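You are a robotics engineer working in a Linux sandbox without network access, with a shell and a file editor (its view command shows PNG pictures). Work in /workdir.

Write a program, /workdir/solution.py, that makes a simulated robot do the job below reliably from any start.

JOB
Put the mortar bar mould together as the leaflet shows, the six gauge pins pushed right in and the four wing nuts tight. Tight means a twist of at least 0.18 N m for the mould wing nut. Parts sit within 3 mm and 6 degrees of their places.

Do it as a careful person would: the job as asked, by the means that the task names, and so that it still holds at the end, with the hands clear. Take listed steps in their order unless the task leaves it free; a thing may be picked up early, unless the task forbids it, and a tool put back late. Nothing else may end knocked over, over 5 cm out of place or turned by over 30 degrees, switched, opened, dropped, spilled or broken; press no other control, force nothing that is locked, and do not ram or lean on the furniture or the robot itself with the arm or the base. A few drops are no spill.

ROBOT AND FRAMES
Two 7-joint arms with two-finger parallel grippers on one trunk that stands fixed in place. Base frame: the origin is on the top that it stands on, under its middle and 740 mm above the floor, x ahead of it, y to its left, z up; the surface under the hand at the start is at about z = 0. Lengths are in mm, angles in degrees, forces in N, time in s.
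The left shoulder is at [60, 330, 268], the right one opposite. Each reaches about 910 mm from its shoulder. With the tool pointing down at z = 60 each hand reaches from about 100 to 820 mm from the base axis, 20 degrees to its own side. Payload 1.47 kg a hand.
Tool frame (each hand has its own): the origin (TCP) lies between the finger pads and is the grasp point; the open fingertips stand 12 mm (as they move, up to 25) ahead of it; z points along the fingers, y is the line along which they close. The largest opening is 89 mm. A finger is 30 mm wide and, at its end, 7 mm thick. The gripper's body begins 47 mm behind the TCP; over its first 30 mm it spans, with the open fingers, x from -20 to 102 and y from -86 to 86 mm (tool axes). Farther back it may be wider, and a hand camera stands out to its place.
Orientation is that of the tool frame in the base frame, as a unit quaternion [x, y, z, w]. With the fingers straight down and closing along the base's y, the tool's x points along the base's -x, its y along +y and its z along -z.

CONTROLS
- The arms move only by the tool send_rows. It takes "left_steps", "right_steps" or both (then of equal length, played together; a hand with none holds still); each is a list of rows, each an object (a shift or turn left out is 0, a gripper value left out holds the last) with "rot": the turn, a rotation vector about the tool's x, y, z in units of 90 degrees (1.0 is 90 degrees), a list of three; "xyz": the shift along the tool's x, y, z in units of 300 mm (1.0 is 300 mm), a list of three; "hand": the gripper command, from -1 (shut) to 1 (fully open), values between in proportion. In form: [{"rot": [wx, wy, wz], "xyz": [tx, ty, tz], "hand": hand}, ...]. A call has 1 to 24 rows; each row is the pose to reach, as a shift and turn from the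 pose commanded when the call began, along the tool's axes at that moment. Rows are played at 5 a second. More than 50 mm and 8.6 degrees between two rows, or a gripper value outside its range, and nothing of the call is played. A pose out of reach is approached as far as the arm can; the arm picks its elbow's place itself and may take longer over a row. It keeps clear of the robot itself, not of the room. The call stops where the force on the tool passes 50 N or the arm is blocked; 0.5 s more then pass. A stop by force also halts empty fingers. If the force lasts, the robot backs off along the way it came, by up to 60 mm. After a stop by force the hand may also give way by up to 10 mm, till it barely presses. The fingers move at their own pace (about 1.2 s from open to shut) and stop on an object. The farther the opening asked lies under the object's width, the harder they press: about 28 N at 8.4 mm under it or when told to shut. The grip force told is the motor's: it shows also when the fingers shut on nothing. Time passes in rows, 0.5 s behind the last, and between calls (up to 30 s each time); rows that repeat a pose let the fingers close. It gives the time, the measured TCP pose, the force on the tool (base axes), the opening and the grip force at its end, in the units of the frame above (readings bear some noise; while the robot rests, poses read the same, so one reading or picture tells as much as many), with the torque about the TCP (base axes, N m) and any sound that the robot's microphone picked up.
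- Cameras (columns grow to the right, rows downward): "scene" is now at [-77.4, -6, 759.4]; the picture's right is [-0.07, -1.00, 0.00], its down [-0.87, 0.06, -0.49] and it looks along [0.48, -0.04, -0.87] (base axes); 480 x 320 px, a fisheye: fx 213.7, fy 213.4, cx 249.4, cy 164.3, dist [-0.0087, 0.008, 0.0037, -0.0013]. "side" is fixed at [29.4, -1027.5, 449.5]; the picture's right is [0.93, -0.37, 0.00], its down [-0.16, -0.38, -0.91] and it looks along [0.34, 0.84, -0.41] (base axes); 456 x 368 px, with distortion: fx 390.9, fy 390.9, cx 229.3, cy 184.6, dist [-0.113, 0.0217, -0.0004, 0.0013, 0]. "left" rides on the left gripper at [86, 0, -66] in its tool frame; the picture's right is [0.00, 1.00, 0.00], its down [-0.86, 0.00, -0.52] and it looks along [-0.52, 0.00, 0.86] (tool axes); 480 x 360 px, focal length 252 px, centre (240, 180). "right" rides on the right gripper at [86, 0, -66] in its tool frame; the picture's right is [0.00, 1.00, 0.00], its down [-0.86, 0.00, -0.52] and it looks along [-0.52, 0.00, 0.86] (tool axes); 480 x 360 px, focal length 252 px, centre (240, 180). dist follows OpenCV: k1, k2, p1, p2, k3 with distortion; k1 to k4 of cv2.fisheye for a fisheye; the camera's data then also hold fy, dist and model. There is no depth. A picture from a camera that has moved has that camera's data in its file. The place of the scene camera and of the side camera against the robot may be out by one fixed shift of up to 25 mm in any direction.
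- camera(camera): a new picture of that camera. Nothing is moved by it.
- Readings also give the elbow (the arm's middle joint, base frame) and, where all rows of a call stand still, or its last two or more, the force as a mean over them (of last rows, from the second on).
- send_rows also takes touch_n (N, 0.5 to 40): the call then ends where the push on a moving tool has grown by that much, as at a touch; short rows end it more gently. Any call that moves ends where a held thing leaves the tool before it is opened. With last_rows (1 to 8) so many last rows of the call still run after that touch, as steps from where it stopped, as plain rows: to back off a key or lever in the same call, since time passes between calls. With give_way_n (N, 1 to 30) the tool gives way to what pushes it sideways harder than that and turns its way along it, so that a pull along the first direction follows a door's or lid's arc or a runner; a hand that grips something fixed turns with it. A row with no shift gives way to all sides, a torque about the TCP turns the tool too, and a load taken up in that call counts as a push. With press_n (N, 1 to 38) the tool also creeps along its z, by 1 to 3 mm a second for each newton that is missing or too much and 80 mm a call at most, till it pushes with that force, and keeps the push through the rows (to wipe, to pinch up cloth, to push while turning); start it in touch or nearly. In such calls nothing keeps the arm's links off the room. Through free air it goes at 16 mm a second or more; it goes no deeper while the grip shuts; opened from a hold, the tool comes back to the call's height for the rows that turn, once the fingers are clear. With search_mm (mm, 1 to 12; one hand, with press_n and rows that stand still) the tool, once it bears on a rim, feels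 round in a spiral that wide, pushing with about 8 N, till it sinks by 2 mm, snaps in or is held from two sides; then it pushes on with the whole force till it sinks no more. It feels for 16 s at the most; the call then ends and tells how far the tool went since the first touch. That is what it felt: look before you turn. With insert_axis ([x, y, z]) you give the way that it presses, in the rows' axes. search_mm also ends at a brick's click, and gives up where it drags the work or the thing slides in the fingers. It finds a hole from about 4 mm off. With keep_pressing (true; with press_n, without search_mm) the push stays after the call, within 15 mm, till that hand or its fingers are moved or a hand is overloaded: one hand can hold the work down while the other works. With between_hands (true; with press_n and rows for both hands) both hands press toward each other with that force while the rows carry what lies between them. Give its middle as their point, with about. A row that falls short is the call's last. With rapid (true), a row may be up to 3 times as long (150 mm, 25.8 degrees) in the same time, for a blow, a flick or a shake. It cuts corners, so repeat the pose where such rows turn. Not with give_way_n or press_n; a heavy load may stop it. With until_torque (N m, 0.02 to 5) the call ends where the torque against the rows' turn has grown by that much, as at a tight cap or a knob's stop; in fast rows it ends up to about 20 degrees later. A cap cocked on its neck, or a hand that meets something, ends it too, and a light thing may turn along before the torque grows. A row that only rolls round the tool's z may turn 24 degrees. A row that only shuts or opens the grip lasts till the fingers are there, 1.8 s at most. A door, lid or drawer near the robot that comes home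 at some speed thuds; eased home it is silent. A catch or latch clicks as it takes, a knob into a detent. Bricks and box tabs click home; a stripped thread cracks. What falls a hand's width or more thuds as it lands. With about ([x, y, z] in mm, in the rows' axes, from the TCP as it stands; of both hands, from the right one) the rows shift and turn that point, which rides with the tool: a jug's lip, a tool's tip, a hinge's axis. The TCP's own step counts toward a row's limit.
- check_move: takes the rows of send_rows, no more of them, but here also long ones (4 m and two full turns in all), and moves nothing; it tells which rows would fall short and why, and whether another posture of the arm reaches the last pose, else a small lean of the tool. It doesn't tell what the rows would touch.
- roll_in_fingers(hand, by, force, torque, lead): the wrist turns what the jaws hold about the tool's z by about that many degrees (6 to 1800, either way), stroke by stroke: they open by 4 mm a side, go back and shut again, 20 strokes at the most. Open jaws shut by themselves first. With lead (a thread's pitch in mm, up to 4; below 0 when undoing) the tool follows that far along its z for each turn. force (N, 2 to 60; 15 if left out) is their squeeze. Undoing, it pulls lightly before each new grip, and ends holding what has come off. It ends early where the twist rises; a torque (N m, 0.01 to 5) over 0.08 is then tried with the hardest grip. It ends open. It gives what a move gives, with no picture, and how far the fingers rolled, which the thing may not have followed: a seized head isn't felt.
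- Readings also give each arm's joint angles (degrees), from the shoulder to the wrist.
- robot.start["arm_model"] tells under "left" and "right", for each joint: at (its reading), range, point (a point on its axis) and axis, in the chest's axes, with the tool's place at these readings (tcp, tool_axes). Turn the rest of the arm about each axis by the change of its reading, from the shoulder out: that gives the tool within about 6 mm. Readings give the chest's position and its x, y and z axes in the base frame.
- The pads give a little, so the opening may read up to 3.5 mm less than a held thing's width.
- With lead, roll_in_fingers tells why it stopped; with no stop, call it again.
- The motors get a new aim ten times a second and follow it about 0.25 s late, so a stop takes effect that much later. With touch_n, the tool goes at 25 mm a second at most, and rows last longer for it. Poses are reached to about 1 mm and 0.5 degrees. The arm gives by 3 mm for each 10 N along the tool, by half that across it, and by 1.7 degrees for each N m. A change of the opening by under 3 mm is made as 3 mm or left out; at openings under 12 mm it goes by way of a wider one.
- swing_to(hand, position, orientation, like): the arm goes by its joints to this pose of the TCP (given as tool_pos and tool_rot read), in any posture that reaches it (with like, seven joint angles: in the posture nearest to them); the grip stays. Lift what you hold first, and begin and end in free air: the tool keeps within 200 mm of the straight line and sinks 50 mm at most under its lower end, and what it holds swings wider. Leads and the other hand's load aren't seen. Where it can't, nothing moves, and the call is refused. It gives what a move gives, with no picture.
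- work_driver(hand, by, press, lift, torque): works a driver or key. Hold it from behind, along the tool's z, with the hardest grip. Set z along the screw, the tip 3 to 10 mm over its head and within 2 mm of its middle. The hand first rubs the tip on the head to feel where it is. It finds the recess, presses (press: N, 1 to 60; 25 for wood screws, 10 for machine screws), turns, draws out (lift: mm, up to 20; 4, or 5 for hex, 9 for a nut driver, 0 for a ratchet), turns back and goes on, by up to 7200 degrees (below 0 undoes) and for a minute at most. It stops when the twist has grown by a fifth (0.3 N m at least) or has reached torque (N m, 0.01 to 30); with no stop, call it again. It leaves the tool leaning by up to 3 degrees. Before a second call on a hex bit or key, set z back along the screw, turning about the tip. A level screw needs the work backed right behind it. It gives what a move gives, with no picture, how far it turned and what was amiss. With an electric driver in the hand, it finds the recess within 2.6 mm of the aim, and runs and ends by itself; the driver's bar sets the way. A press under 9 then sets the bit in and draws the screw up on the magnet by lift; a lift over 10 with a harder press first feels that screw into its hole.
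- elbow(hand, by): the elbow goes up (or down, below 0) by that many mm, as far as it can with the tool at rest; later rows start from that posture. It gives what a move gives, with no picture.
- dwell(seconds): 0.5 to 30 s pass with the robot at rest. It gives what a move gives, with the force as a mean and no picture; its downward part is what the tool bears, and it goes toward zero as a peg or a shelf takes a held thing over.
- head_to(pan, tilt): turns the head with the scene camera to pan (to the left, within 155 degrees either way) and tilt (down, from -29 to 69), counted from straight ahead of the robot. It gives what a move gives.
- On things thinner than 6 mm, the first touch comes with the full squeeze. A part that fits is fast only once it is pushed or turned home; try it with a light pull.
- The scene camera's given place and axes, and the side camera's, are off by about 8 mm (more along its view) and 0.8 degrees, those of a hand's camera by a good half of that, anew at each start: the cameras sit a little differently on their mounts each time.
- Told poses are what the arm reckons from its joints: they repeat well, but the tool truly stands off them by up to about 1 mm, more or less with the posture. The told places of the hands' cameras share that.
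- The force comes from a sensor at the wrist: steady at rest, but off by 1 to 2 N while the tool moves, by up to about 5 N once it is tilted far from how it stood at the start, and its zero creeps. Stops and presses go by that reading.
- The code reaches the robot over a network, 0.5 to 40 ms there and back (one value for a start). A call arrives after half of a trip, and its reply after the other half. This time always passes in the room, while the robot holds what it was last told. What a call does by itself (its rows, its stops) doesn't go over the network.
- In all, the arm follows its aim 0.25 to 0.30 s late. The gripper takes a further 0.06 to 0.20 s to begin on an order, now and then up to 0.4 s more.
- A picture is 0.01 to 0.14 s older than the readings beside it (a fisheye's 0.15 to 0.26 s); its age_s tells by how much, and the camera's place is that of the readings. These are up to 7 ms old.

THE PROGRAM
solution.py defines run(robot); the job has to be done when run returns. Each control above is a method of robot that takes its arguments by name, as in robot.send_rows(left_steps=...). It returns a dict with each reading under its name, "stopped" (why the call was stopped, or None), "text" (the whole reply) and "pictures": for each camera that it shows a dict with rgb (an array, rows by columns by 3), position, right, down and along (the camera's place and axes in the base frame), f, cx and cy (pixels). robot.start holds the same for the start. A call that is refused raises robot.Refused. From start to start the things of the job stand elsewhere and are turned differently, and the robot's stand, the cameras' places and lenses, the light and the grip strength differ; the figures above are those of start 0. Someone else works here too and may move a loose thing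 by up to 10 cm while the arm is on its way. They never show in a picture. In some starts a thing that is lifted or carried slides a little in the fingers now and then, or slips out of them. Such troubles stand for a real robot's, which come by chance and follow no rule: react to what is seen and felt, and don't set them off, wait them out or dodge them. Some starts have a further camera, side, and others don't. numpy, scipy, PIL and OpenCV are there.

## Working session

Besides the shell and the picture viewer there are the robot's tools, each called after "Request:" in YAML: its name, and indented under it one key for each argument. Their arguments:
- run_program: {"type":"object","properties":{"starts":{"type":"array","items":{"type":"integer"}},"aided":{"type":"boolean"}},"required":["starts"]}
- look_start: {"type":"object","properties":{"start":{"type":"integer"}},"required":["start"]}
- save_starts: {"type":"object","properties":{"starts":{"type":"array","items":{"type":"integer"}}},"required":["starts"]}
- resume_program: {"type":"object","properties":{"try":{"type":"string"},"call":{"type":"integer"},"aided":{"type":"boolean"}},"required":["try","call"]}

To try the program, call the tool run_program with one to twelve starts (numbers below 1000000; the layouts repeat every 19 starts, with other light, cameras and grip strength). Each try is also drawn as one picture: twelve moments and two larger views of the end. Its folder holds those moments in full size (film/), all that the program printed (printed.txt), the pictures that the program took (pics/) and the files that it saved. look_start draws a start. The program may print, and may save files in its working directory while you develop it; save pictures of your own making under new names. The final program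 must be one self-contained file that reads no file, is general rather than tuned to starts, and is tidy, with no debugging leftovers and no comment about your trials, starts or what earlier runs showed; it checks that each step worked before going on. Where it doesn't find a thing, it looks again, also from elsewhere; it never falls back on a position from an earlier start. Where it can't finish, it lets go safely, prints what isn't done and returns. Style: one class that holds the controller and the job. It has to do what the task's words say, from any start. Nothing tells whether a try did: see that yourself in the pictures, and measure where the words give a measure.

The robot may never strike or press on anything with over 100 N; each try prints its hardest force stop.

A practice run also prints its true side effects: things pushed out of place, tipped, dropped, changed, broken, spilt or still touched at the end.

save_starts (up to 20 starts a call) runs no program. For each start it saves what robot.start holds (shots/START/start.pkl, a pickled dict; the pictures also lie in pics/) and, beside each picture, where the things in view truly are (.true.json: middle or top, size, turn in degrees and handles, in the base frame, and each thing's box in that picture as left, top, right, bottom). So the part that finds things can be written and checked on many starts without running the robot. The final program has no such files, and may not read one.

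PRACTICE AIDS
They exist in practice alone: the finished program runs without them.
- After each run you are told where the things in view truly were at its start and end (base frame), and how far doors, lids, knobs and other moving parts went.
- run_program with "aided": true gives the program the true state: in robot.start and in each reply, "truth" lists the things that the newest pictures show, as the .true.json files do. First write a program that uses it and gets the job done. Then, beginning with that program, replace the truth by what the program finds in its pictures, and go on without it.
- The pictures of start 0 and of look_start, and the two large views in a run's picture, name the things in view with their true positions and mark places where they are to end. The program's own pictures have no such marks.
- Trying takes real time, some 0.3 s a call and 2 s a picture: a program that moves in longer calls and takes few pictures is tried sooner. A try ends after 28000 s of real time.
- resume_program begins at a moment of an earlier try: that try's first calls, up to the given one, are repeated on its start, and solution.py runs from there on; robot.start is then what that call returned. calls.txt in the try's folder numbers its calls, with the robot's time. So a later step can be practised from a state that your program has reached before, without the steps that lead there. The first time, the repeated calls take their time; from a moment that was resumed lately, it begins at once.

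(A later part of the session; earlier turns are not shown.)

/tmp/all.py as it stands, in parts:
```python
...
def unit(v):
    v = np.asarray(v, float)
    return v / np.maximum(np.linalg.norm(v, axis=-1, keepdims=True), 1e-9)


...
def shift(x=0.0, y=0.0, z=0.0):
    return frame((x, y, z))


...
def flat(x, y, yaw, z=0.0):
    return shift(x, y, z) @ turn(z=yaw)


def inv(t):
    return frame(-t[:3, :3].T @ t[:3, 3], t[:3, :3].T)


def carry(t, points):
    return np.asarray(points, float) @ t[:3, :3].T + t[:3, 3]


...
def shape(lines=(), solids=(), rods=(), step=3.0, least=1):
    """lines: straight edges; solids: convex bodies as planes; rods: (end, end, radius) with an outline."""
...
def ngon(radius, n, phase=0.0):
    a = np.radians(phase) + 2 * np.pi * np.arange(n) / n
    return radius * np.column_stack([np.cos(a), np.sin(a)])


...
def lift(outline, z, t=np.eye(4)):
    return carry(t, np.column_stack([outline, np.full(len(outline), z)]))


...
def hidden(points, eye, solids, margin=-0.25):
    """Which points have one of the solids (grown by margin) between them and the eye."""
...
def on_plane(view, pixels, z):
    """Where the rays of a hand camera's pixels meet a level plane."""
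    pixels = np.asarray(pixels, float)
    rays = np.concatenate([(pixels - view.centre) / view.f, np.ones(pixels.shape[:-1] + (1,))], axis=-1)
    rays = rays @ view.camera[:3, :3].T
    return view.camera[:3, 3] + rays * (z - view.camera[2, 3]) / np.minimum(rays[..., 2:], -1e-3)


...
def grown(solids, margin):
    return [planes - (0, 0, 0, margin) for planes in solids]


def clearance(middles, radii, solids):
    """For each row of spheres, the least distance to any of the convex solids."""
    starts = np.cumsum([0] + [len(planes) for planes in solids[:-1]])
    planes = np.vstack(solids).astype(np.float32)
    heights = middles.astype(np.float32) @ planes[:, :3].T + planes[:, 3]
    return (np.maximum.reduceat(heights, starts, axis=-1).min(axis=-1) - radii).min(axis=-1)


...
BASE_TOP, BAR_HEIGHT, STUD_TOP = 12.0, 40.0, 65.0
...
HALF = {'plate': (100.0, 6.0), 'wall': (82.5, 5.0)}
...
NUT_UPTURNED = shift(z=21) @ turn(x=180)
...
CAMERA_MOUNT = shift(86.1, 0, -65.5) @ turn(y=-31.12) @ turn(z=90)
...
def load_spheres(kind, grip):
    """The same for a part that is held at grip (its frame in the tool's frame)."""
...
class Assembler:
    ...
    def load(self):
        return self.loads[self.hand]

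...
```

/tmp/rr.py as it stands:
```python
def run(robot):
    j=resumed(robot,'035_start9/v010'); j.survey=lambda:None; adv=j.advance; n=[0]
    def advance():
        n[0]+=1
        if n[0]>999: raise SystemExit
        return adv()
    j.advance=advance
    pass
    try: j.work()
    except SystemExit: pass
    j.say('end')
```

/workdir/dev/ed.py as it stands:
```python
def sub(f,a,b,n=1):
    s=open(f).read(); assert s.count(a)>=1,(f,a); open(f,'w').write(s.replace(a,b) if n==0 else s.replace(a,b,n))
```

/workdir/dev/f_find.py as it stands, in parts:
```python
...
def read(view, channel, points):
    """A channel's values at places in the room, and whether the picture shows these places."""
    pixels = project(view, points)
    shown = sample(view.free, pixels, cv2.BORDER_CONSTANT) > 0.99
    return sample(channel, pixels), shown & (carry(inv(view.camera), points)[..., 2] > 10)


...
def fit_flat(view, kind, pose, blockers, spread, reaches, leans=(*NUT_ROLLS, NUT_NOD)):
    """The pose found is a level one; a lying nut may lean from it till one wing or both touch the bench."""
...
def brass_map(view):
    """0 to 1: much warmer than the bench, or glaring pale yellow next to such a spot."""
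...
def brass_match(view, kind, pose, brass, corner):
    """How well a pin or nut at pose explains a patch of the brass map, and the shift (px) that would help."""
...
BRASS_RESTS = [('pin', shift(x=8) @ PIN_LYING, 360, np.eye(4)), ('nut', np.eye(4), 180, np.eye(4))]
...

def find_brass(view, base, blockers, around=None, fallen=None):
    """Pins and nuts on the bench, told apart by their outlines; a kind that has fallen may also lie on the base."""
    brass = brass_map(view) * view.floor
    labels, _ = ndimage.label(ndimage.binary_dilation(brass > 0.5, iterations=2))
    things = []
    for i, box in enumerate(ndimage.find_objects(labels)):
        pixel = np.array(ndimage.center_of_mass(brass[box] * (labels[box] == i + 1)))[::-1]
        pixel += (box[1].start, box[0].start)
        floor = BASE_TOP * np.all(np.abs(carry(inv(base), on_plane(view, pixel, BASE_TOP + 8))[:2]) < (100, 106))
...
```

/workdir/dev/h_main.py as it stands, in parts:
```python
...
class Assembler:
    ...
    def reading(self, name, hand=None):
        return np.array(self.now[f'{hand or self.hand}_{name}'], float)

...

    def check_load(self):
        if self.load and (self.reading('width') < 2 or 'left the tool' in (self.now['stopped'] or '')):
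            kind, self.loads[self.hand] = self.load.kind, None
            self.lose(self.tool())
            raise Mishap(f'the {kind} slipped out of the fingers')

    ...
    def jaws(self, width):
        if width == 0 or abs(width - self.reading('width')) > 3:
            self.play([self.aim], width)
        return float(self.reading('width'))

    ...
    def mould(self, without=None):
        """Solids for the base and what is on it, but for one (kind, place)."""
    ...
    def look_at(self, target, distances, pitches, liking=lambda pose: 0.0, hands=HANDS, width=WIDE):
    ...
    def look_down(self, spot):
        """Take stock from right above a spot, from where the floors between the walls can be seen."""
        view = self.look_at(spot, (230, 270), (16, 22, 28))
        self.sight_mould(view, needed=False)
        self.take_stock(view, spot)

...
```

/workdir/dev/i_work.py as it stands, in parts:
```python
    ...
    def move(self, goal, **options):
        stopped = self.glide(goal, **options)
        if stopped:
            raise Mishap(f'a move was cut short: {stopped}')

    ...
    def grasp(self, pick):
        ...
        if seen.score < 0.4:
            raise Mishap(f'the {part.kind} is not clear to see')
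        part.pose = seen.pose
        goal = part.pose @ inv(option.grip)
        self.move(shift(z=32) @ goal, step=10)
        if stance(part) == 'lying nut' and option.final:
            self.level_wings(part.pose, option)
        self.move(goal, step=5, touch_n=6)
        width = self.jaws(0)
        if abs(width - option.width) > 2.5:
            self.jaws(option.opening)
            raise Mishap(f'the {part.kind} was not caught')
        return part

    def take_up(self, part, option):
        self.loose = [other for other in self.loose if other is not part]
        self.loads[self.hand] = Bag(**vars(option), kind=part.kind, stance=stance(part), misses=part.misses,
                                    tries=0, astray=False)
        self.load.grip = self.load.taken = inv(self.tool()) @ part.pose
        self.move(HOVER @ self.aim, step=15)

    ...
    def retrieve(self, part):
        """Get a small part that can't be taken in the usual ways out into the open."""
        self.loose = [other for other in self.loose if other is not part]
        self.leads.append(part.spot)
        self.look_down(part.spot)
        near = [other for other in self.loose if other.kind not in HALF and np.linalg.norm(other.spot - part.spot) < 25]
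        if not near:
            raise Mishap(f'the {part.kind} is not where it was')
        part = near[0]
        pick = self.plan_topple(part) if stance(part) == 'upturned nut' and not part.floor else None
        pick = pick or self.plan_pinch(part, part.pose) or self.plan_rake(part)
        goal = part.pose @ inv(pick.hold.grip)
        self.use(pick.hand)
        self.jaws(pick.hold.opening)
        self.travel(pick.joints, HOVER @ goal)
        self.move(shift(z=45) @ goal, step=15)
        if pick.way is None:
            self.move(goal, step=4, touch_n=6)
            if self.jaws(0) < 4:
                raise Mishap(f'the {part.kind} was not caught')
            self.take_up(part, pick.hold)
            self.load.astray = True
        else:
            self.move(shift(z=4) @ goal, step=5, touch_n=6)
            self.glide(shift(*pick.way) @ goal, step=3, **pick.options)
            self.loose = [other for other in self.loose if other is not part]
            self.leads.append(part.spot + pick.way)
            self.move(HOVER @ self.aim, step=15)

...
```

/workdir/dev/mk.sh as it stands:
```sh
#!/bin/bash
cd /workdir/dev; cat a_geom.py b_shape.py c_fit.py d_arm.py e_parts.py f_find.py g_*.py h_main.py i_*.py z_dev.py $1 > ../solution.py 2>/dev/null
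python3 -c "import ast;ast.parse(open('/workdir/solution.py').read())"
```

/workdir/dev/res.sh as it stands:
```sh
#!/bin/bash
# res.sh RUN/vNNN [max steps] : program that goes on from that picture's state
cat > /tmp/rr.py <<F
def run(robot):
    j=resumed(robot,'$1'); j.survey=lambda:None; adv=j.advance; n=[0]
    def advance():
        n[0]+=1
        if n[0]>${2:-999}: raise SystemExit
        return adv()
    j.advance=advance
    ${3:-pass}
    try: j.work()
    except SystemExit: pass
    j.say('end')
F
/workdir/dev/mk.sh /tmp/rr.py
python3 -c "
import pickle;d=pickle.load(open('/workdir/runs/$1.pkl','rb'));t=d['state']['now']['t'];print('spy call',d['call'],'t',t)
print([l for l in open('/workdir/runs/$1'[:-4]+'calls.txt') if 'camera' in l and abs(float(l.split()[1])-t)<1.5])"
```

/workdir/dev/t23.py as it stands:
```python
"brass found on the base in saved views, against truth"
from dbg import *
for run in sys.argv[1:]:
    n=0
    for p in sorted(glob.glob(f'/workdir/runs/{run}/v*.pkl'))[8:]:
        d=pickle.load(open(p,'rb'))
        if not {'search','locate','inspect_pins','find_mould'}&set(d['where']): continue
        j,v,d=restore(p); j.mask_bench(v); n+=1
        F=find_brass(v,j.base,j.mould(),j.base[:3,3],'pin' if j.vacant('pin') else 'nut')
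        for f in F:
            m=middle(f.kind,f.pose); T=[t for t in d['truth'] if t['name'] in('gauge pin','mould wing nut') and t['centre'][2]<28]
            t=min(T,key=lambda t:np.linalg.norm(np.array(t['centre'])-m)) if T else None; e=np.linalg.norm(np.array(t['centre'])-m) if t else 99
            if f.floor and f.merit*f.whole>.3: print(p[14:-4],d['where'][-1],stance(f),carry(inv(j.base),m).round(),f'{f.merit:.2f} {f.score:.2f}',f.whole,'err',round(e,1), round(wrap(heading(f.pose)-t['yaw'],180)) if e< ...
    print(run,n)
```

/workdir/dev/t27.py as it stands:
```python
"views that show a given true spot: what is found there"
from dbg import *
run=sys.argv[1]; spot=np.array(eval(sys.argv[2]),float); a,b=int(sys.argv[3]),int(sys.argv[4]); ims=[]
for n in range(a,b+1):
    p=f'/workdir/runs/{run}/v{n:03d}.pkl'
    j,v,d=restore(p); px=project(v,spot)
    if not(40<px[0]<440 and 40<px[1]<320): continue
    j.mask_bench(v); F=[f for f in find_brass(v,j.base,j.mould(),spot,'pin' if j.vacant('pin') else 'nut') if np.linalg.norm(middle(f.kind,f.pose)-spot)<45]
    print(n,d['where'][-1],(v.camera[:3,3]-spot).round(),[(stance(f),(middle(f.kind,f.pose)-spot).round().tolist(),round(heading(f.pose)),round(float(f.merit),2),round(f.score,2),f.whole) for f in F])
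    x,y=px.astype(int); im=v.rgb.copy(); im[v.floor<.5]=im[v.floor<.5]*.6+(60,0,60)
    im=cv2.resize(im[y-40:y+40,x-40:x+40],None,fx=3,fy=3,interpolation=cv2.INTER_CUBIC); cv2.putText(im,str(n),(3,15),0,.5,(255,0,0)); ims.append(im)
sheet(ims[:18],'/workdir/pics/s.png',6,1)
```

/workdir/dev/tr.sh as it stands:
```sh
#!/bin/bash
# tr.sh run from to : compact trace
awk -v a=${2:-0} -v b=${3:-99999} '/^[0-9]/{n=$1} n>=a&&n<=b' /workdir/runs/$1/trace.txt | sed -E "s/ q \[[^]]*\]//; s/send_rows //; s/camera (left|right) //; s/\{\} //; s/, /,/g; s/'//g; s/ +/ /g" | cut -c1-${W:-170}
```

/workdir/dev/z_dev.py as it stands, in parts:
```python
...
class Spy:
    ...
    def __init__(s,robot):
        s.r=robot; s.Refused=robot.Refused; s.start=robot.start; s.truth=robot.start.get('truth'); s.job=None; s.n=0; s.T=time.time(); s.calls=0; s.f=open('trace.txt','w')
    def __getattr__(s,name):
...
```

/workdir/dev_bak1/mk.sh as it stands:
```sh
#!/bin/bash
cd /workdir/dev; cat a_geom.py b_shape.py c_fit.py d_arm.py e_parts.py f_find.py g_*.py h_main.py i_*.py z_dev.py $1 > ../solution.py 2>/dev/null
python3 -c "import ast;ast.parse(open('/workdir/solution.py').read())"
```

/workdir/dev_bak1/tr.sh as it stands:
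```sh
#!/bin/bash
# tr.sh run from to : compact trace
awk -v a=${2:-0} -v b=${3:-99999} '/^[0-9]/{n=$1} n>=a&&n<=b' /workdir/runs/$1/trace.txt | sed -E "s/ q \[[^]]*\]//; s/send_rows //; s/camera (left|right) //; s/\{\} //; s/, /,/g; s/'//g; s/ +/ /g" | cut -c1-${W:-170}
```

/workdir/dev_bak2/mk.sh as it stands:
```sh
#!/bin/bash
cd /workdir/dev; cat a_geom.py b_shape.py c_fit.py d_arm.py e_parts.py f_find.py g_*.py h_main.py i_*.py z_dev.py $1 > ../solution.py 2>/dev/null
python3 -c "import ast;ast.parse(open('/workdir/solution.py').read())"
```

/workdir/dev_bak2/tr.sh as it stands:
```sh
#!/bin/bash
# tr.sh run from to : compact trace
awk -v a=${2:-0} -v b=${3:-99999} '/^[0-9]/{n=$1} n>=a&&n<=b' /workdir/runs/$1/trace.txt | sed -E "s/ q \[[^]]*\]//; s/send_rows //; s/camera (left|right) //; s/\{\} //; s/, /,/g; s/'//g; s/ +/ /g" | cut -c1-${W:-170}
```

View /workdir/pics/s.png

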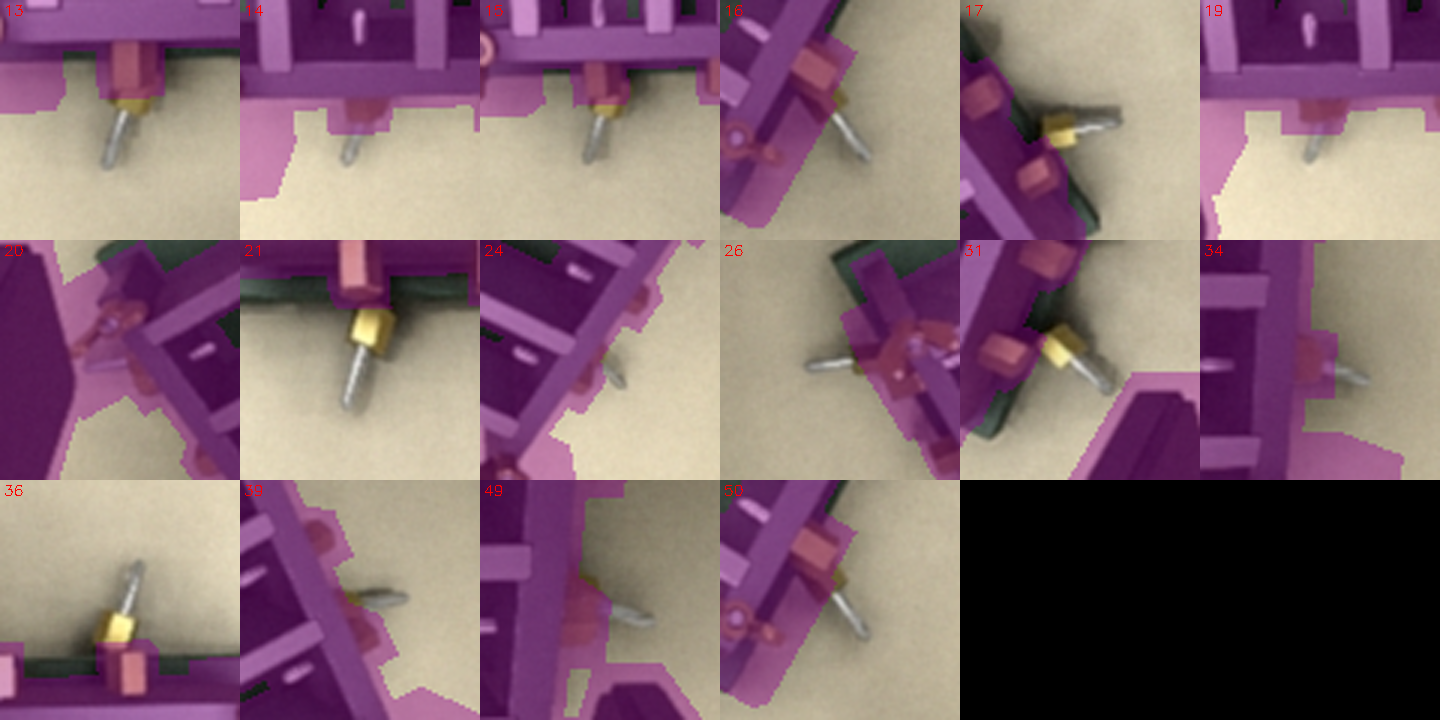

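```bash
cd /workdir/dev; python3 - <<'E'
from ed import sub
s=open('f_find.py').read()
a=s.index("def find_brass")
s=s[:a]+'''def match_brass(view, patch, corner, pixel, floor, rests, blockers):
    """The pin or nut, in one of the ways it may rest on a floor, that best explains a patch of the brass map."""
    spot, options = on_plane(view, pixel, floor + 8), []
    for kind, rest, yaws, lean in rests:
        rated, body = [], load_spheres(kind, lean)
        for yaw in range(0, yaws, 15):
            pose = flat(spot[0], spot[1], yaw, floor) @ rest
            aside = brass_match(view, kind, pose @ lean, patch, corner)[1]
            pose = shift(*(on_plane(view, pixel + aside, floor + 8) - spot)) @ pose
            merit = brass_match(view, kind, pose @ lean, patch, corner)[0]
            merit -= 0.3 * (clearance(carry(pose, body[:, :3]), body[:, 3], blockers) < -5)
            rated.append(Bag(kind=kind, pose=pose, lean=lean, merit=merit))
        options += sorted(rated, key=lambda option: -option.merit)[:2]
    lead, things = max(option.merit for option in options), []
    for option in [option for option in options if option.merit > lead - 0.12]:
        thing = fit_flat(view, option.kind, option.pose, blockers, (2, 2, 10, 0.3), (2.5, 2, 1.5), [option.lean])
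        thing.merit = brass_match(view, thing.kind, thing.pose @ thing.lean, patch, corner)[0]
        thing.merit += 0.2 * (thing.score - 0.7)
        things.append(thing)
    return max(things, key=lambda thing: thing.merit)


def find_brass(view, base, blockers, around=None, fallen=None):
    """Pins and nuts on the bench; one of a kind that has fallen may also lie on the base, or half hidden."""
    brass = brass_map(view) * view.floor
    labels, _ = ndimage.label(ndimage.binary_dilation(brass > 0.5, iterations=2))
    things = []
    for i, box in enumerate(ndimage.find_objects(labels)):
        pixel = np.array(ndimage.center_of_mass(brass[box] * (labels[box] == i + 1)))[::-1]
        pixel += (box[1].start, box[0].start)
        floor = BASE_TOP * np.all(np.abs(carry(inv(base), on_plane(view, pixel, BASE_TOP + 8))[:2]) < (100, 106))
        spot = on_plane(view, pixel, floor + 8)
        scale = view.f[0] / carry(inv(view.camera), spot)[2]
        area = (brass[box] * (labels[box] == i + 1)).sum() / scale ** 2
        if not 70 < area < 900 or scale < 0.4 or (around is not None and np.linalg.norm((spot - around)[:2]) > 150):
            continue
        if floor and (fallen is None or unit(view.camera[:3, 3] - spot)[2] < 0.89):
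            continue
        low = np.maximum(pixel - 34 * scale, 0).astype(int)
        window = np.s_[low[1]:int(pixel[1] + 34 * scale), low[0]:int(pixel[0] + 34 * scale)]
        own = labels[window] == i + 1
        patch = np.maximum(brass[window] * own, ndimage.binary_fill_holes(own & (brass[window] > 0.5)) * 0.9)
        rests = BRASS_RESTS + [('nut', NUT_UPTURNED, 180, np.eye(4))] * (fallen == 'nut')
        thing = match_brass(view, patch, low, pixel, floor, [way for way in rests if way[0] == fallen or not floor],
                            blockers)
        whole = np.all(view.floor[window][ndimage.binary_dilation(own)] > 0.5) and \\
            min(box[0].start, box[1].start, brass.shape[0] - box[0].stop, brass.shape[1] - box[1].stop) > 0
        thing.whole, thing.floor = 1.0 if whole else 0.7 * (thing.kind == fallen), floor
        if thing.merit > 0.4 and (thing.score > 0.5 or whole and not floor):
            things.append(thing)
    return things
'''
open('f_find.py','w').write(s)
sub('h_main.py','''        """Take stock from right above a spot, from where the floors between the walls can be seen."""
        view = self.look_at(spot, (230, 270), (16, 22, 28))
''','''        """Take stock from steeply above a spot, from where the mould hides the least of it."""
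        ring, solids = spot + lift(ngon(14, 12), 2), grown(self.mould()[1:], 2)
        view = self.look_at(spot, (230, 270), (0, 11, 22, 33, 44), lambda pose: self.dice.uniform(0, 0.5) + 8 * np.mean(
            hidden(ring, (pose @ CAMERA_MOUNT)[:3, 3], solids)))
''')
E
python3 t27.py 036_start9 "(340,33,7)" 12 50;  python3 t23.py 030_start9 030_start1 | cut -c1-120
```

```text
13 look_at [ 50.  -5. 269.] []
14 look_at [148. -31. 274.] []
15 search [ 60. -36. 331.] []
16 search [ 53.  93. 331.] []
17 search [-117. -212.  331.] [('pin', [1.0, 1.0, 0.0], 158, 0.9, 0.82, 0.7)]
19 look_at [147. -56. 273.] []
20 search [195. 130. 331.] []
21 search [-92. -38. 331.] [('pin', [2.0, 2.0, -0.0], 154, 0.74, 0.65, 0.7)]
24 search [ 203. -208.  330.] []
26 search [ 44. 279. 331.] []
31 search [ -95. -208.  331.] [('pin', [1.0, 1.0, 0.0], 159, 0.92, 0.81, 0.7)]
34 look_at [152. -33. 274.] []
36 search [-26. -46. 321.] [('pin', [2.0, 2.0, 0.0], 154, 0.84, 0.69, 0.7)]
39 search [ 181. -212.  331.] []
49 look_at [118. -84. 233.] []
50 search [ 53.  92. 332.] []
030_start9/v186 search lying nut [ -5. -59.  18.] 0.87 0.72 0.7 err 0.3 -7
030_start9/v187 search lying nut [ -1. -61.  18.] 0.60 0.74 0.7 err 4.8 -42
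030_start9/v191 search lying nut [ -5. -58.  18.] 0.88 0.62 0.7 err 0.7 4
030_start9/v208 search lying nut [ -3. -56.  18.] 0.70 0.66 0.7 err 3.6 -7
030_start9/v216 search lying nut [ -3. -56.  18.] 0.72 0.70 0.7 err 3.8 -3
030_start9/v222 search lying nut [ -5. -58.  18.] 0.72 0.71 0.7 err 0.9 -2
030_start9 234
030_start1/v131 search nut [ 53. -99.  23.] 0.69 0.84 0.7 err 0.6 0
030_start1/v170 search nut [  54. -100.   23.] 0.77 0.85 0.7 err 0.6 0
030_start1/v180 search nut [ 55. -99.  23.] 0.82 0.88 0.7 err 1.1 -1
030_start1/v184 search nut [  54. -100.   23.] 0.42 0.77 1.0 err 0.7 0
030_start1/v192 search nut [ 53. -99.  23.] 0.50 0.89 0.7 err 0.9 0
030_start1/v198 search nut [  54. -100.   23.] 0.46 0.79 1.0 err 0.9 0
030_start1/v252 search nut [  54. -100.   23.] 0.76 0.85 1.0 err 0.6 0
030_start1/v262 search nut [ 55. -99.  23.] 0.82 0.86 0.7 err 1.1 0
030_start1/v266 search nut [  54. -100.   23.] 0.48 0.80 1.0 err 0.8 0
030_start1/v280 search nut [  54. -100.   23.] 0.51 0.79 1.0 err 1.1 0
030_start1 210
```

```bash
cd /workdir/dev; ./res.sh 036_start9/v011 8
```

```text
spy call 297 t 2087.7
['1177 2087.7 s camera\n']
```

```bash
cd /workdir/dev; ./res.sh 030_start9/v186 9 "j.inspected.clear(); j.leads=[]"
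```

```text
spy call 837 t 1476.0
['836 1476.0 s camera\n']
```

Request:
resume_program:
  try: "030_start9"
  call: 836
  aided: true

```text
start 9: the program ran to its end; ended at 1816 s after 254 calls; force stops 0; side effects: bar pin3 on the floor; picture: runs/037_start9/film.png
truly, at the start (base frame, mm): mould base middle [465.0, -18.0, 33.0], turned -179.0 degrees; end plate middle [643.0, 115.0, 20.0], turned -175.0 degrees; gauge pin middle [653.0, -109.0, 7.0], turned 167.0 degrees; gauge pin middle [704.0, -23.0, 7.0], turned -33.0 degrees; gauge pin middle [752.0, -169.0, 7.0], turned 14.0 degrees; mould wall middle [794.0, 207.0, 20.0], turned 108.0 degrees; mould wall middle [861.0, 18.0, 20.0], turned 169.0 degrees; end plate middle [290.0, 17.0, 20.0], turned 170.0 degrees; gauge pin middle [166.0, -153.0, 7.0], turned -1.0 degrees; gauge pin middle [316.0, -139.0, 7.0], turned 17.0 degrees; mould wall middle [225.0, 224.0, 20.0], turned 100.0 degrees; mould wall middle [100.0, -16.0, 20.0], turned 75.0 degrees; mould wing nut middle [480.0, -175.0, 6.0], turned 29.0 degrees; mould wing nut middle [684.0, -196.0, 11.0], turned -157.0 degrees; mould wing nut middle [334.0, -188.0, 6.0], turned 100.0 degrees; mould wing nut middle [240.0, -185.0, 6.0], turned -43.0 degrees
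truly, at the end (base frame, mm): mould base middle [465.0, -18.0, 33.0], turned -179.0 degrees; end plate middle [379.0, -19.0, 32.0], turned 1.0 degrees; gauge pin middle [552.0, 33.0, 32.0], turned -179.0 degrees; gauge pin middle [376.0, 30.0, 32.0], turned 1.0 degrees; gauge pin middle [553.0, -67.0, 32.0], turned -179.0 degrees; mould wall middle [466.0, -93.0, 32.0], turned 1.0 degrees; mould wall middle [465.0, -43.0, 32.0], turned -179.0 degrees; end plate middle [550.0, -17.0, 32.0], turned -179.0 degrees; gauge pin middle [377.0, -69.0, 32.0], turned 1.0 degrees; gauge pin middle [376.0, -19.0, 32.0], turned 1.0 degrees; mould wall middle [464.0, 57.0, 32.0], turned -179.0 degrees; mould wall middle [464.0, 7.0, 32.0], turned 1.0 degrees; mould wing nut middle [267.0, -6.0, 11.0], turned 138.0 degrees; mould wing nut middle [549.0, 74.0, 69.0], turned -142.0 degrees; mould wing nut middle [377.0, 71.0, 69.0], turned 31.0 degrees; mould wing nut middle [380.0, -111.0, 69.0], turned 120.0 degrees
```

```bash
cd /workdir/dev; W=190 ./tr.sh 037_start9 0 75 | grep -v "# mould" | head -110
```

```text
1 swing_to right 0 t 1479.3 [306.7,-19.7,131.9] F [-0.3,-0.5,0.4] T [0.07,-0.02,0.04] w 87.6 0.1 
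2 right 1 t 1480.0 [306.8,-19.5,132.2] F [-0.4,-0.4,0.3] T [0.05,-0.03,0.03] w 87.6 0.1 
3 v001 [advance,inspect_pins,look_at]
 # pin 0 -0.1 err[ 0.5 0.6 -0.1] yaw-0.3 tilt15
 # pin 1 -0.3 err[-0.1 0.6 -0.1] yaw-0.3 tilt15
 # pin 2 1.1 err[ 0.3 0.6 -0.1] yaw-0.3 tilt15
 # STEP inspect_pins (0,) True 1480.0
4 swing_to right 0 t 1482.3 [520.9,-16.6,146.5] F [-0.3,-0.6,0.1] T [0.09,-0.04,0.01] w 87.6 0.1 
5 right 1 t 1483.0 [520.5,-16.7,146.6] F [-0.1,0.0,0.0] T [0.0,-0.02,-0.02] w 87.6 0.1 
6 v002 [advance,inspect_pins,look_at]
 # pin 3 0.1 err[-0.1 -0. -0.8] yaw-0.3 tilt7
 # MISHAP Mishap(a pin is missing from the mould) [advance,inspect_pins,sight_pin,sight_pin,strike_off]
7 swing_to right 0 t 1484.9 [482.1,-20.7,196.6] F [-0.4,-0.3,-0.1] T [0.06,-0.07,-0.02] w 87.6 0.0 
8 right 1 t 1485.6 [482.3,-20.7,196.1] F [-0.3,-0.3,0.1] T [0.06,-0.06,-0.03] w 87.6 0.2 
9 v003 [search,look_down,look_at]
10 swing_to right 0 t 1488.0 [640.8,-6.4,249.4] F [-0.1,-0.3,0.1] T [0.04,-0.02,0.01] w 87.6 0.0 
11 v004 [advance,fit_next,search]
12 swing_to right 0 t 1490.0 [509.0,110.2,249.4] F [-0.6,-0.4,0.4] T [0.05,-0.09,-0.05] w 87.6 0.0 
13 v005 [advance,fit_next,search]
14 swing_to right 0 t 1492.3 [360.0,-190.5,249.2] F [-0.3,-0.3,0.6] T [0.03,-0.03,-0.02] w 87.6 0.1 
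15 v006 [advance,fit_next,search]
 # RETRIEVE pin [342. 34. 7.] 0.0 0 [15 t=1492.3 real=18]
16 swing_to right 0 t 1493.9 [402.4,-185.0,270.5] F [-0.7,-0.1,-0.2] T [0.02,-0.12,-0.04] w 87.6 0.0 
17 swing_to right 0 t 1495.8 [341.4,34.0,153.8] F [0.0,0.0,-0.2] T [0.02,-0.02,-0.02] w 87.6 0.1 
18 right 1 t 1496.5 [341.4,33.8,154.6] F [-0.3,-0.3,0.0] T [0.05,-0.06,-0.02] w 87.6 0.0 
19 v007 [retrieve,look_down,look_at]
20 right 1 t 1499.5 [341.5,33.8,154.6] F [-0.2,-0.3,-0.2] T [0.06,-0.05,-0.02] w 29.6 0.0 
21 swing_to right 0 t 1503.3 [334.8,34.0,129.6] F [-0.1,-0.3,0.2] T [0.03,0.02,0.03] w 29.6 0.1 
22 right 4 t 1504.7 [335.7,34.2,74.8] F [-0.8,0.0,0.1] T [-0.01,-0.06,0.02] w 29.6 0.1 
23 right 12 {touch_n: 6} t 1507.6 [334.5,33.8,29.8] F [-0.5,-0.6,-0.1] T [0.06,-0.06,0.08] w 29.6 0.0 
24 right 1 t 1508.9 [331.4,36.7,34.4] F [-7.2,-1.0,10.6] T [-0.02,-0.02,0.02] w 6.1 27.5 
25 right 7 t 1510.3 [334.5,33.9,97.7] F [-0.3,-0.1,-0.1] T [-0.01,-0.02,0.01] w 0.0 22.7 stopped in row 5 (right hand): the held thing left the tool; the commanded pose is now the 
 # MISHAP Mishap(the pin slipped out of the fingers) [advance,fit_next,retrieve,retrieve,take_up,move,glide,play,check_load]
26 right 1 t 1511.4 [334.5,33.9,97.6] F [-0.3,-0.1,-0.2] T [0.0,-0.05,0.03] w 12.0 0.1 
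27 right 4 {touch_n: 20} t 1512.8 [334.5,33.5,115.7] F [-0.2,-0.4,0.3] T [0.03,0.02,0.03] w 12.0 0.1 
28 right 1 t 1514.8 [334.5,33.5,115.4] F [-0.1,-0.3,0.4] T [0.03,0.05,0.02] w 88.0 0.1 
29 swing_to right 0 t 1516.3 [433.8,41.5,135.4] F [-0.4,-0.2,0.0] T [0.04,-0.05,0.03] w 88.0 0.1 
30 right 1 t 1517.0 [433.7,41.5,135.3] F [-0.5,-0.3,0.2] T [0.05,-0.04,0.05] w 88.0 0.1 
31 v008 [search,look_down,look_at]
32 swing_to right 0 t 1520.3 [358.4,175.4,249.2] F [-0.6,-0.4,0.8] T [0.09,-0.07,0.02] w 88.0 0.1 
33 v009 [advance,fit_next,search]
 # PICK right pin [317. 78. 7.] 20 32 False 23.2
34 right 1 t 1522.2 [358.5,175.2,249.3] F [-0.4,0.1,0.3] T [0.0,-0.05,0.0] w 52.1 0.1 
35 swing_to right 0 t 1524.0 [326.8,73.1,129.6] F [-0.1,0.0,0.0] T [0.0,-0.02,0.0] w 52.1 0.0 
36 v010 [pick_up,grasp,locate]
37 right 1 t 1525.6 [326.9,73.2,129.3] F [-0.1,0.0,0.0] T [0.01,-0.02,0.0] w 31.9 0.0 
38 right 5 t 1527.1 [327.3,72.4,68.9] F [-0.6,0.0,0.2] T [0.0,-0.08,0.02] w 31.9 0.1 
39 v011 [pick_up,pick_up,grasp]
40 right 1 t 1528.3 [327.2,72.0,60.8] F [-0.6,-0.2,0.1] T [0.03,-0.09,0.01] w 31.9 0.0 
41 right 7 {touch_n: 6} t 1530.2 [327.6,71.9,29.3] F [-0.6,-0.4,-0.1] T [0.06,-0.08,0.03] w 31.9 0.0 
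42 right 1 t 1531.5 [327.6,71.9,29.3] F [-0.5,-0.2,0.3] T [0.05,-0.09,0.03] w 16.0 27.5 
43 right 7 t 1533.5 [327.2,71.9,128.6] F [-0.5,0.1,-0.3] T [-0.02,-0.07,0.0] w 16.0 28.3 
44 v012 [fit_next,pick_up,pick_up]
 # load pin 0.80 117 [ 0.2 -0. -0. 1. -0.2 -0.2] err[0.7 0.5 0.5] yaw-0.2 tilt120
 # ASIDE pin False 1 [44 t=1533.5 real=56]
45 swing_to right 0 t 1539.2 [320.6,77.1,137.8] F [0.0,-0.5,-0.2] T [0.08,-0.02,0.01] w 0.0 21.4 stopped (right hand): the held thing left the tool; the commanded pose is now the measured [h
 # MISHAP Mishap(the pin slipped out of the fingers) [advance,fit_next,deliver,set_aside,set_aside,travel,check_load]
46 right 1 t 1541.5 [320.4,77.4,137.9] F [-0.3,-0.3,-0.2] T [0.04,-0.05,0.0] w 88.0 0.1 [heard: thud]
47 swing_to right 0 t 1542.9 [466.6,37.9,159.1] F [-0.3,-0.3,0.3] T [0.05,-0.07,-0.02] w 88.0 0.1 
48 right 1 t 1543.6 [466.2,38.0,159.0] F [-0.5,-0.3,0.2] T [0.05,-0.09,-0.02] w 88.0 0.1 
49 v013 [search,look_down,look_at]
50 swing_to right 0 t 1547.9 [358.9,175.4,249.2] F [-0.2,-0.2,0.3] T [0.05,-0.04,0.01] w 88.0 0.1 
51 v014 [advance,fit_next,search]
52 swing_to right 0 t 1549.9 [189.0,141.8,249.3] F [-0.1,0.1,-0.2] T [-0.01,-0.03,-0.01] w 88.0 0.0 
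53 v015 [advance,fit_next,search]
54 swing_to right 0 t 1551.9 [565.4,-6.6,224.6] F [-0.2,-0.4,-0.1] T [0.03,-0.02,0.03] w 88.0 0.1 
55 v016 [advance,fit_next,search]
56 swing_to right 0 t 1553.7 [263.7,142.7,224.9] F [0.2,-0.4,0.1] T [0.04,0.03,0.03] w 88.0 0.0 
57 v017 [advance,fit_next,search]
58 swing_to right 0 t 1555.5 [412.7,27.1,187.8] F [-0.3,0.2,0.7] T [-0.01,-0.03,0.0] w 88.0 0.1 
59 right 1 t 1556.2 [412.8,27.2,187.8] F [-0.4,0.1,0.3] T [0.01,-0.05,0.01] w 88.0 0.0 
60 v018 [search,look_down,look_at]
61 swing_to right 0 t 1559.7 [358.3,175.5,248.8] F [-0.6,-0.3,-0.2] T [0.04,-0.1,0.02] w 88.0 0.0 
62 v019 [advance,fit_next,search]
63 swing_to right 0 t 1561.8 [564.6,-6.8,225.3] F [-0.4,-0.5,0.4] T [0.04,0.01,0.03] w 88.0 0.0 
64 v020 [advance,fit_next,search]
65 swing_to right 0 t 1564.2 [247.8,-125.2,248.8] F [-0.3,0.1,0.3] T [0.01,-0.06,-0.01] w 88.0 0.1 
66 v021 [advance,fit_next,search]
67 swing_to right 0 t 1567.2 [715.3,-6.4,224.8] F [-0.5,-0.1,0.4] T [0.0,-0.02,-0.01] w 88.0 0.0 
68 v022 [advance,fit_next,search]
69 swing_to right 0 t 1570.4 [395.6,259.8,249.5] F [-0.1,-0.3,0.2] T [0.04,-0.05,-0.05] w 88.0 0.0 
70 v023 [advance,fit_next,search]
71 swing_to right 0 t 1572.0 [659.8,-191.4,249.0] F [-0.4,-0.1,0.4] T [0.0,-0.07,-0.05] w 88.0 0.0 
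72 v024 [advance,fit_next,search]
73 swing_to right 0 t 1573.7 [771.5,46.2,224.6] F [-0.4,-0.5,0.0] T [0.04,-0.06,-0.04] w 88.0 0.0 
74 v025 [advance,fit_next,search]
75 swing_to right 0 t 1576.3 [190.7,-8.9,224.6] F [-0.2,-0.7,0.5] T [0.11,-0.1,-0.12] w 88.0 0.1 
```

```bash
cd /workdir/runs; grep -B1 -A1 -H "left the tool" 02[7-9]*/trace.txt 03*/trace.txt | sed -E "s/trace.txt//; s/stopped.*left the tool/LEFT/; s/; the commanded pose is now the measured//; s/T \[[^]]*\]//; s/, /,/g" | cut -c1-190; sed -n '/^43 /,/^46 /p' 037_start9/trace.txt | cut -c1-330; python3 - <<'E'
import pickle
for n in range(12,18):
    d=pickle.load(open(f'/workdir/runs/037_start9/v{n:03d}.pkl','rb'))
    print(n,[(t['centre'],t['yaw'],t['tilt']) for t in d['truth'] if t['name']=='gauge pin' and t['centre'][2]!=32])
E
```

```text
027_start0/-537 send_rows left 7 {'touch_n': 6} t 912.3 [325.2,127.9,29.2] F [0.0,-0.6,0.2]  w 50.4 0.1 q [26,20,3,128,14,64,15]  
027_start0/:538 send_rows left 1 {} t 913.4 [325.9,128.3,30.0] F [1.0,0.1,2.5]  w 12.7 27.1 q [26,20,3,128,14,65,15] LEFT; the commanded pose is now the  
027_start0/-539 send_rows left 1 {} t 914.7 [325.9,128.3,29.9] F [0.0,-0.6,0.2]  w 50.0 0.2 q [26,20,3,128,14,65,15]  
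--
027_start3/-   # ASIDE lying nut True 4
027_start3/:599 swing_to left 0 {} t 1075.8 [224.4,-85.4,175.5] F [-0.9,-0.8,-1.1]  w 0.0 20.3 q [90,7,2,129,-59,71,134] LEFT  
027_start3/-   # MISHAP Mishap('the nut slipped out of the fingers') ['advance','fit_next','deliver','set_aside','set_aside','travel','check_load']
--
030_start1/-   # ASIDE lying nut True 2 [620 t=1107.3 real=1868]
030_start1/:621 swing_to right 0 {} t 1113.0 [526.6,144.0,114.5] F [-0.7,1.2,-0.4]  w 0.0 21.0 q [64,50,-4,76,-58,72,119] LEFT ['hardest press of base,trunk or arm so far: 32 N']
030_start1/-   # MISHAP Mishap('the nut slipped out of the fingers') ['fit_next','deliver','set_aside','set_aside','travel','check_load']
--
030_start9/-   # load pin 0.75 111  [-0.7 -0.  -0.  -0.3  0.3  0.2] err[ 1.4 -0.4  0.2] yaw-0.4 tilt0
030_start9/:575 swing_to left 0 {} t 994.1 [344.0,-89.1,123.1] F [4.6,3.1,-0.3]  w 0.0 23.0 q [60,15,-4,117,1,50,-124] LEFT  ['heard: thud']
030_start9/-   # MISHAP Mishap('the pin slipped out of the fingers') ['fit_next','deliver','travel','check_load']
--
030_start9/-812 send_rows left 6 {} t 1435.8 [244.0,-36.3,36.0] F [0.6,-0.5,-0.1]  w 35.9 28.0 q [68,10,-5,141,4,29,-71]  
030_start9/:813 send_rows left 13 {'touch_n': 4} t 1437.2 [243.8,-36.1,32.4] F [0.6,0.1,2.0]  w 22.8 21.1 q [68,11,-5,141,4,28,-71] LEFT; the commanded pose is now the  
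030_start9/-   # MISHAP Mishap('the nut slipped out of the fingers') ['fit_next','deliver','set_aside','set_aside','glide','play','check_load']
--
030_start9/-833 swing_to right 0 {} t 1469.7 [348.4,-58.1,134.8] F [-0.3,-0.2,0.1]  w 35.1 25.7 q [48,16,3,112,-14,82,68]  
030_start9/:834 swing_to right 0 {} t 1471.0 [414.8,-75.8,141.1] F [-0.1,-0.4,0.1]  w 0.0 1.5 q [44,15,3,114,-24,74,87] LEFT 
030_start9/-   # MISHAP Mishap('the nut slipped out of the fingers') ['fit_next','deliver','travel','check_load']
--
037_start9/-24 send_rows right 1 {} t 1508.9 [331.4,36.7,34.4] F [-7.2,-1.0,10.6]  w 6.1 27.5 q [65,19,2,133,-68,44,138]  
037_start9/:25 send_rows right 7 {} t 1510.3 [334.5,33.9,97.7] F [-0.3,-0.1,-0.1]  w 0.0 22.7 q [64,10,4,134,-60,48,128] LEFT; the commanded pose is now the 
037_start9/-   # MISHAP Mishap('the pin slipped out of the fingers') ['advance','fit_next','retrieve','retrieve','take_up','move','glide','play','check_load']
--
037_start9/-   # ASIDE pin False 1 [44 t=1533.5 real=56]
037_start9/:45 swing_to right 0 {} t 1539.2 [320.6,77.1,137.8] F [0.0,-0.5,-0.2]  w 0.0 21.4 q [54,4,6,132,-21,36,67] LEFT ['heard: thud']
037_start9/-   # MISHAP Mishap('the pin slipped out of the fingers') ['advance','fit_next','deliver','set_aside','set_aside','travel','check_load']
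43 send_rows right 7 {} t 1533.5 [327.2, 71.9, 128.6] F [-0.5, 0.1, -0.3] T [-0.02, -0.07, 0.0] w 16.0 28.3 q [61, 11, 3, 122, -27, 51, 110]  
44 camera right v012 ['fit_next', 'pick_up', 'pick_up']
   # load pin 0.80 117  [ 0.2 -0.  -0.   1.  -0.2 -0.2] err[0.7 0.5 0.5] yaw-0.2 tilt120
   # ASIDE pin False 1 [44 t=1533.5 real=56]
45 swing_to right 0 {} t 1539.2 [320.6, 77.1, 137.8] F [0.0, -0.5, -0.2] T [0.08, -0.02, 0.01] w 0.0 21.4 q [54, 4, 6, 132, -21, 36, 67] stopped (right hand): the held thing left the tool; the commanded pose is now the measured ['heard: thud']
   # MISHAP Mishap('the pin slipped out of the fingers') ['advance', 'fit_next', 'deliver', 'set_aside', 'set_aside', 'travel', 'check_load']
46 send_rows right 1 {} t 1541.5 [320.4, 77.4, 137.9] F [-0.3, -0.3, -0.2] T [0.04, -0.05, 0.0] w 88.0 0.1 q [55, 4, 6, 132, -21, 36, 67]  ['heard: thud']
12 [([316.0, 77.0, 106.0], 152.0, 120)]
13 []
14 []
15 []
16 []
17 []
```

```bash
cd /workdir/dev; grep -h -E "w (13\.[5-9]|14\.[0-9]|15\.[0-4]) 2" ../runs/03[0-9]*/trace.txt ../runs/027*/trace.txt | wc -l;  grep -h -E "w (15\.[5-9]|16\.[0-4]) 2" ../runs/03[0-9]*/trace.txt ../runs/027*/trace.txt | wc -l; grep -h -E "w (13\.[5-9]|14\.[0-9]|15\.[0-4]) 2" ../runs/03[0-9]*/trace.txt ../runs/027*/trace.txt | cut -c1-140 | head -20; sed -n '/^24 /p' ../runs/037_start9/trace.txt; grep -o "hardest.*" ../runs/030_start1/trace.txt | head -3
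```

```text
10
705
31 send_rows right 19 {'touch_n': 40} t 776.8 [289.8, 224.1, 50.1] F [2.0, 3.2, 0.8] T [-0.37, -0.13, 0.8] w 13.7 28.0 q [63, 41, 1, 89, 13,
42 send_rows right 15 {'touch_n': 40} t 812.7 [301.2, 208.7, 51.2] F [-2.9, 22.4, 0.8] T [-0.39, -0.13, 1.03] w 14.4 27.8 q [62, 38, 1, 94, 
58 send_rows right 12 {'touch_n': 40} t 865.4 [289.6, 261.4, 49.8] F [12.2, -30.5, 11.0] T [-0.65, 0.01, 1.2] w 14.8 27.3 q [67, 48, -2, 76,
102 send_rows right 16 {'touch_n': 40} t 977.5 [287.7, 210.8, 49.7] F [20.9, -24.8, 7.7] T [-0.68, -0.3, 1.18] w 14.8 27.7 q [79, 40, -18, 9
113 send_rows right 16 {'touch_n': 40} t 1007.2 [288.5, 211.3, 49.8] F [22.5, -26.1, 9.5] T [-0.74, -0.32, 1.17] w 14.8 28.2 q [50, 39, 18, 
124 send_rows right 12 {'touch_n': 40} t 1037.2 [290.8, 261.5, 50.5] F [12.0, -29.1, 11.9] T [-0.69, -0.04, 1.19] w 14.8 28.2 q [78, 49, -18
135 send_rows right 12 {'touch_n': 40} t 1067.2 [289.8, 261.4, 49.4] F [12.2, -28.9, 11.9] T [-0.63, -0.09, 1.2] w 14.4 27.8 q [53, 49, 18, 
146 send_rows right 16 {'touch_n': 40} t 1101.2 [284.1, 211.4, 49.2] F [22.4, -22.4, 7.9] T [0.17, 0.22, 1.11] w 15.1 28.3 q [88, 36, -19, 1
157 send_rows right 16 {'touch_n': 40} t 1131.7 [286.2, 211.9, 49.0] F [24.5, -21.8, 7.8] T [0.24, 0.09, 1.11] w 15.1 28.6 q [88, 36, -19, 1
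517 send_rows left 1 {} t 927.2 [163.7, 36.5, 31.7] F [3.1, -0.2, 9.1] T [0.16, -0.1, 0.0] w 14.8 28.2 q [67, 2, 3, 151, 1, 38, 2]  
24 send_rows right 1 {} t 1508.9 [331.4, 36.7, 34.4] F [-7.2, -1.0, 10.6] T [-0.02, -0.02, 0.02] w 6.1 27.5 q [65, 19, 2, 133, -68, 44, 138]  
hardest press of base, trunk or arm so far: 32 N']
hardest press of base, trunk or arm so far: 32 N']
hardest press of base, trunk or arm so far: 32 N']
```

```bash
cd /workdir/dev; python3 - <<'E'
from ed import sub
sub('i_work.py',"""        width = self.jaws(0)
        if abs(width - option.width) > 2.5:
""","""        # Fingers that have little way left to go can't flick a small part off if it slips.
        width = self.jaws(0 if part.kind in HALF else option.width - 3.2)
        if abs(width - option.width) > 2.5 or not self.is_holding():
""")
sub('h_main.py',"""    def check_load(self):
        if self.load and (self.reading('width') < 2 or 'left the tool' in (self.now['stopped'] or '')):
""","""    def is_holding(self):
        return self.reading('width') > 2 and self.reading('grip_force') > 4

    def check_load(self):
        if self.load and (not self.is_holding() or 'left the tool' in (self.now['stopped'] or '')):
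""")
sub('i_work.py',"""            self.take_up(part, pick.hold)
            self.load.astray = True
""","""            outward = (part.spot - self.base[:3, 3])[:2]
            if not part.floor and np.linalg.norm(outward) < 150:
                step = shift(*10 * unit(outward), 2)
                self.move(step @ goal, step=2, touch_n=12)
                part.pose = step @ part.pose
            self.take_up(part, pick.hold)
            self.load.astray = True
""")
E
./res.sh 030_start9/v186 9 "j.inspected.clear(); j.leads=[]"
```

```text
spy call 837 t 1476.0
['836 1476.0 s camera\n']
```

Request:
resume_program:
  try: "030_start9"
  call: 836
  aided: true

```text
start 9: the program ran to its end; ended at 1635 s after 95 calls; force stops 0; side effects: none; picture: runs/038_start9/film.png
truly, at the start (base frame, mm): mould base middle [465.0, -18.0, 33.0], turned -179.0 degrees; end plate middle [643.0, 115.0, 20.0], turned -175.0 degrees; gauge pin middle [653.0, -109.0, 7.0], turned 167.0 degrees; gauge pin middle [704.0, -23.0, 7.0], turned -33.0 degrees; gauge pin middle [752.0, -169.0, 7.0], turned 14.0 degrees; mould wall middle [794.0, 207.0, 20.0], turned 108.0 degrees; mould wall middle [861.0, 18.0, 20.0], turned 169.0 degrees; end plate middle [290.0, 17.0, 20.0], turned 170.0 degrees; gauge pin middle [166.0, -153.0, 7.0], turned -1.0 degrees; gauge pin middle [316.0, -139.0, 7.0], turned 17.0 degrees; mould wall middle [225.0, 224.0, 20.0], turned 100.0 degrees; mould wall middle [100.0, -16.0, 20.0], turned 75.0 degrees; mould wing nut middle [480.0, -175.0, 6.0], turned 29.0 degrees; mould wing nut middle [684.0, -196.0, 11.0], turned -157.0 degrees; mould wing nut middle [334.0, -188.0, 6.0], turned 100.0 degrees; mould wing nut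 middle [240.0, -185.0, 6.0], turned -43.0 degrees
truly, at the end (base frame, mm): mould base middle [465.0, -18.0, 33.0], turned -179.0 degrees; end plate middle [379.0, -20.0, 32.0], turned 1.0 degrees; gauge pin middle [552.0, 33.0, 32.0], turned -179.0 degrees; gauge pin middle [375.0, 29.0, 32.0], turned 2.0 degrees; gauge pin middle [553.0, -67.0, 32.0], turned -179.0 degrees; mould wall middle [466.0, -93.0, 32.0], turned 1.0 degrees; mould wall middle [465.0, -43.0, 32.0], turned -179.0 degrees; end plate middle [550.0, -17.0, 32.0], turned -179.0 degrees; gauge pin middle [338.0, 47.0, 7.0], turned 143.0 degrees; gauge pin middle [377.0, -70.0, 32.0], turned 1.0 degrees; gauge pin middle [376.0, -20.0, 32.0], turned 1.0 degrees; mould wall middle [464.0, 57.0, 32.0], turned -179.0 degrees; mould wall middle [464.0, 7.0, 32.0], turned 1.0 degrees; mould wing nut middle [267.0, -6.0, 11.0], turned 138.0 degrees; mould wing nut middle [549.0, 74.0, 69.0], turned -142.0 degrees; mould wing nut middle [377.0, 71.0, 68.0], turned 26.0 degrees
```

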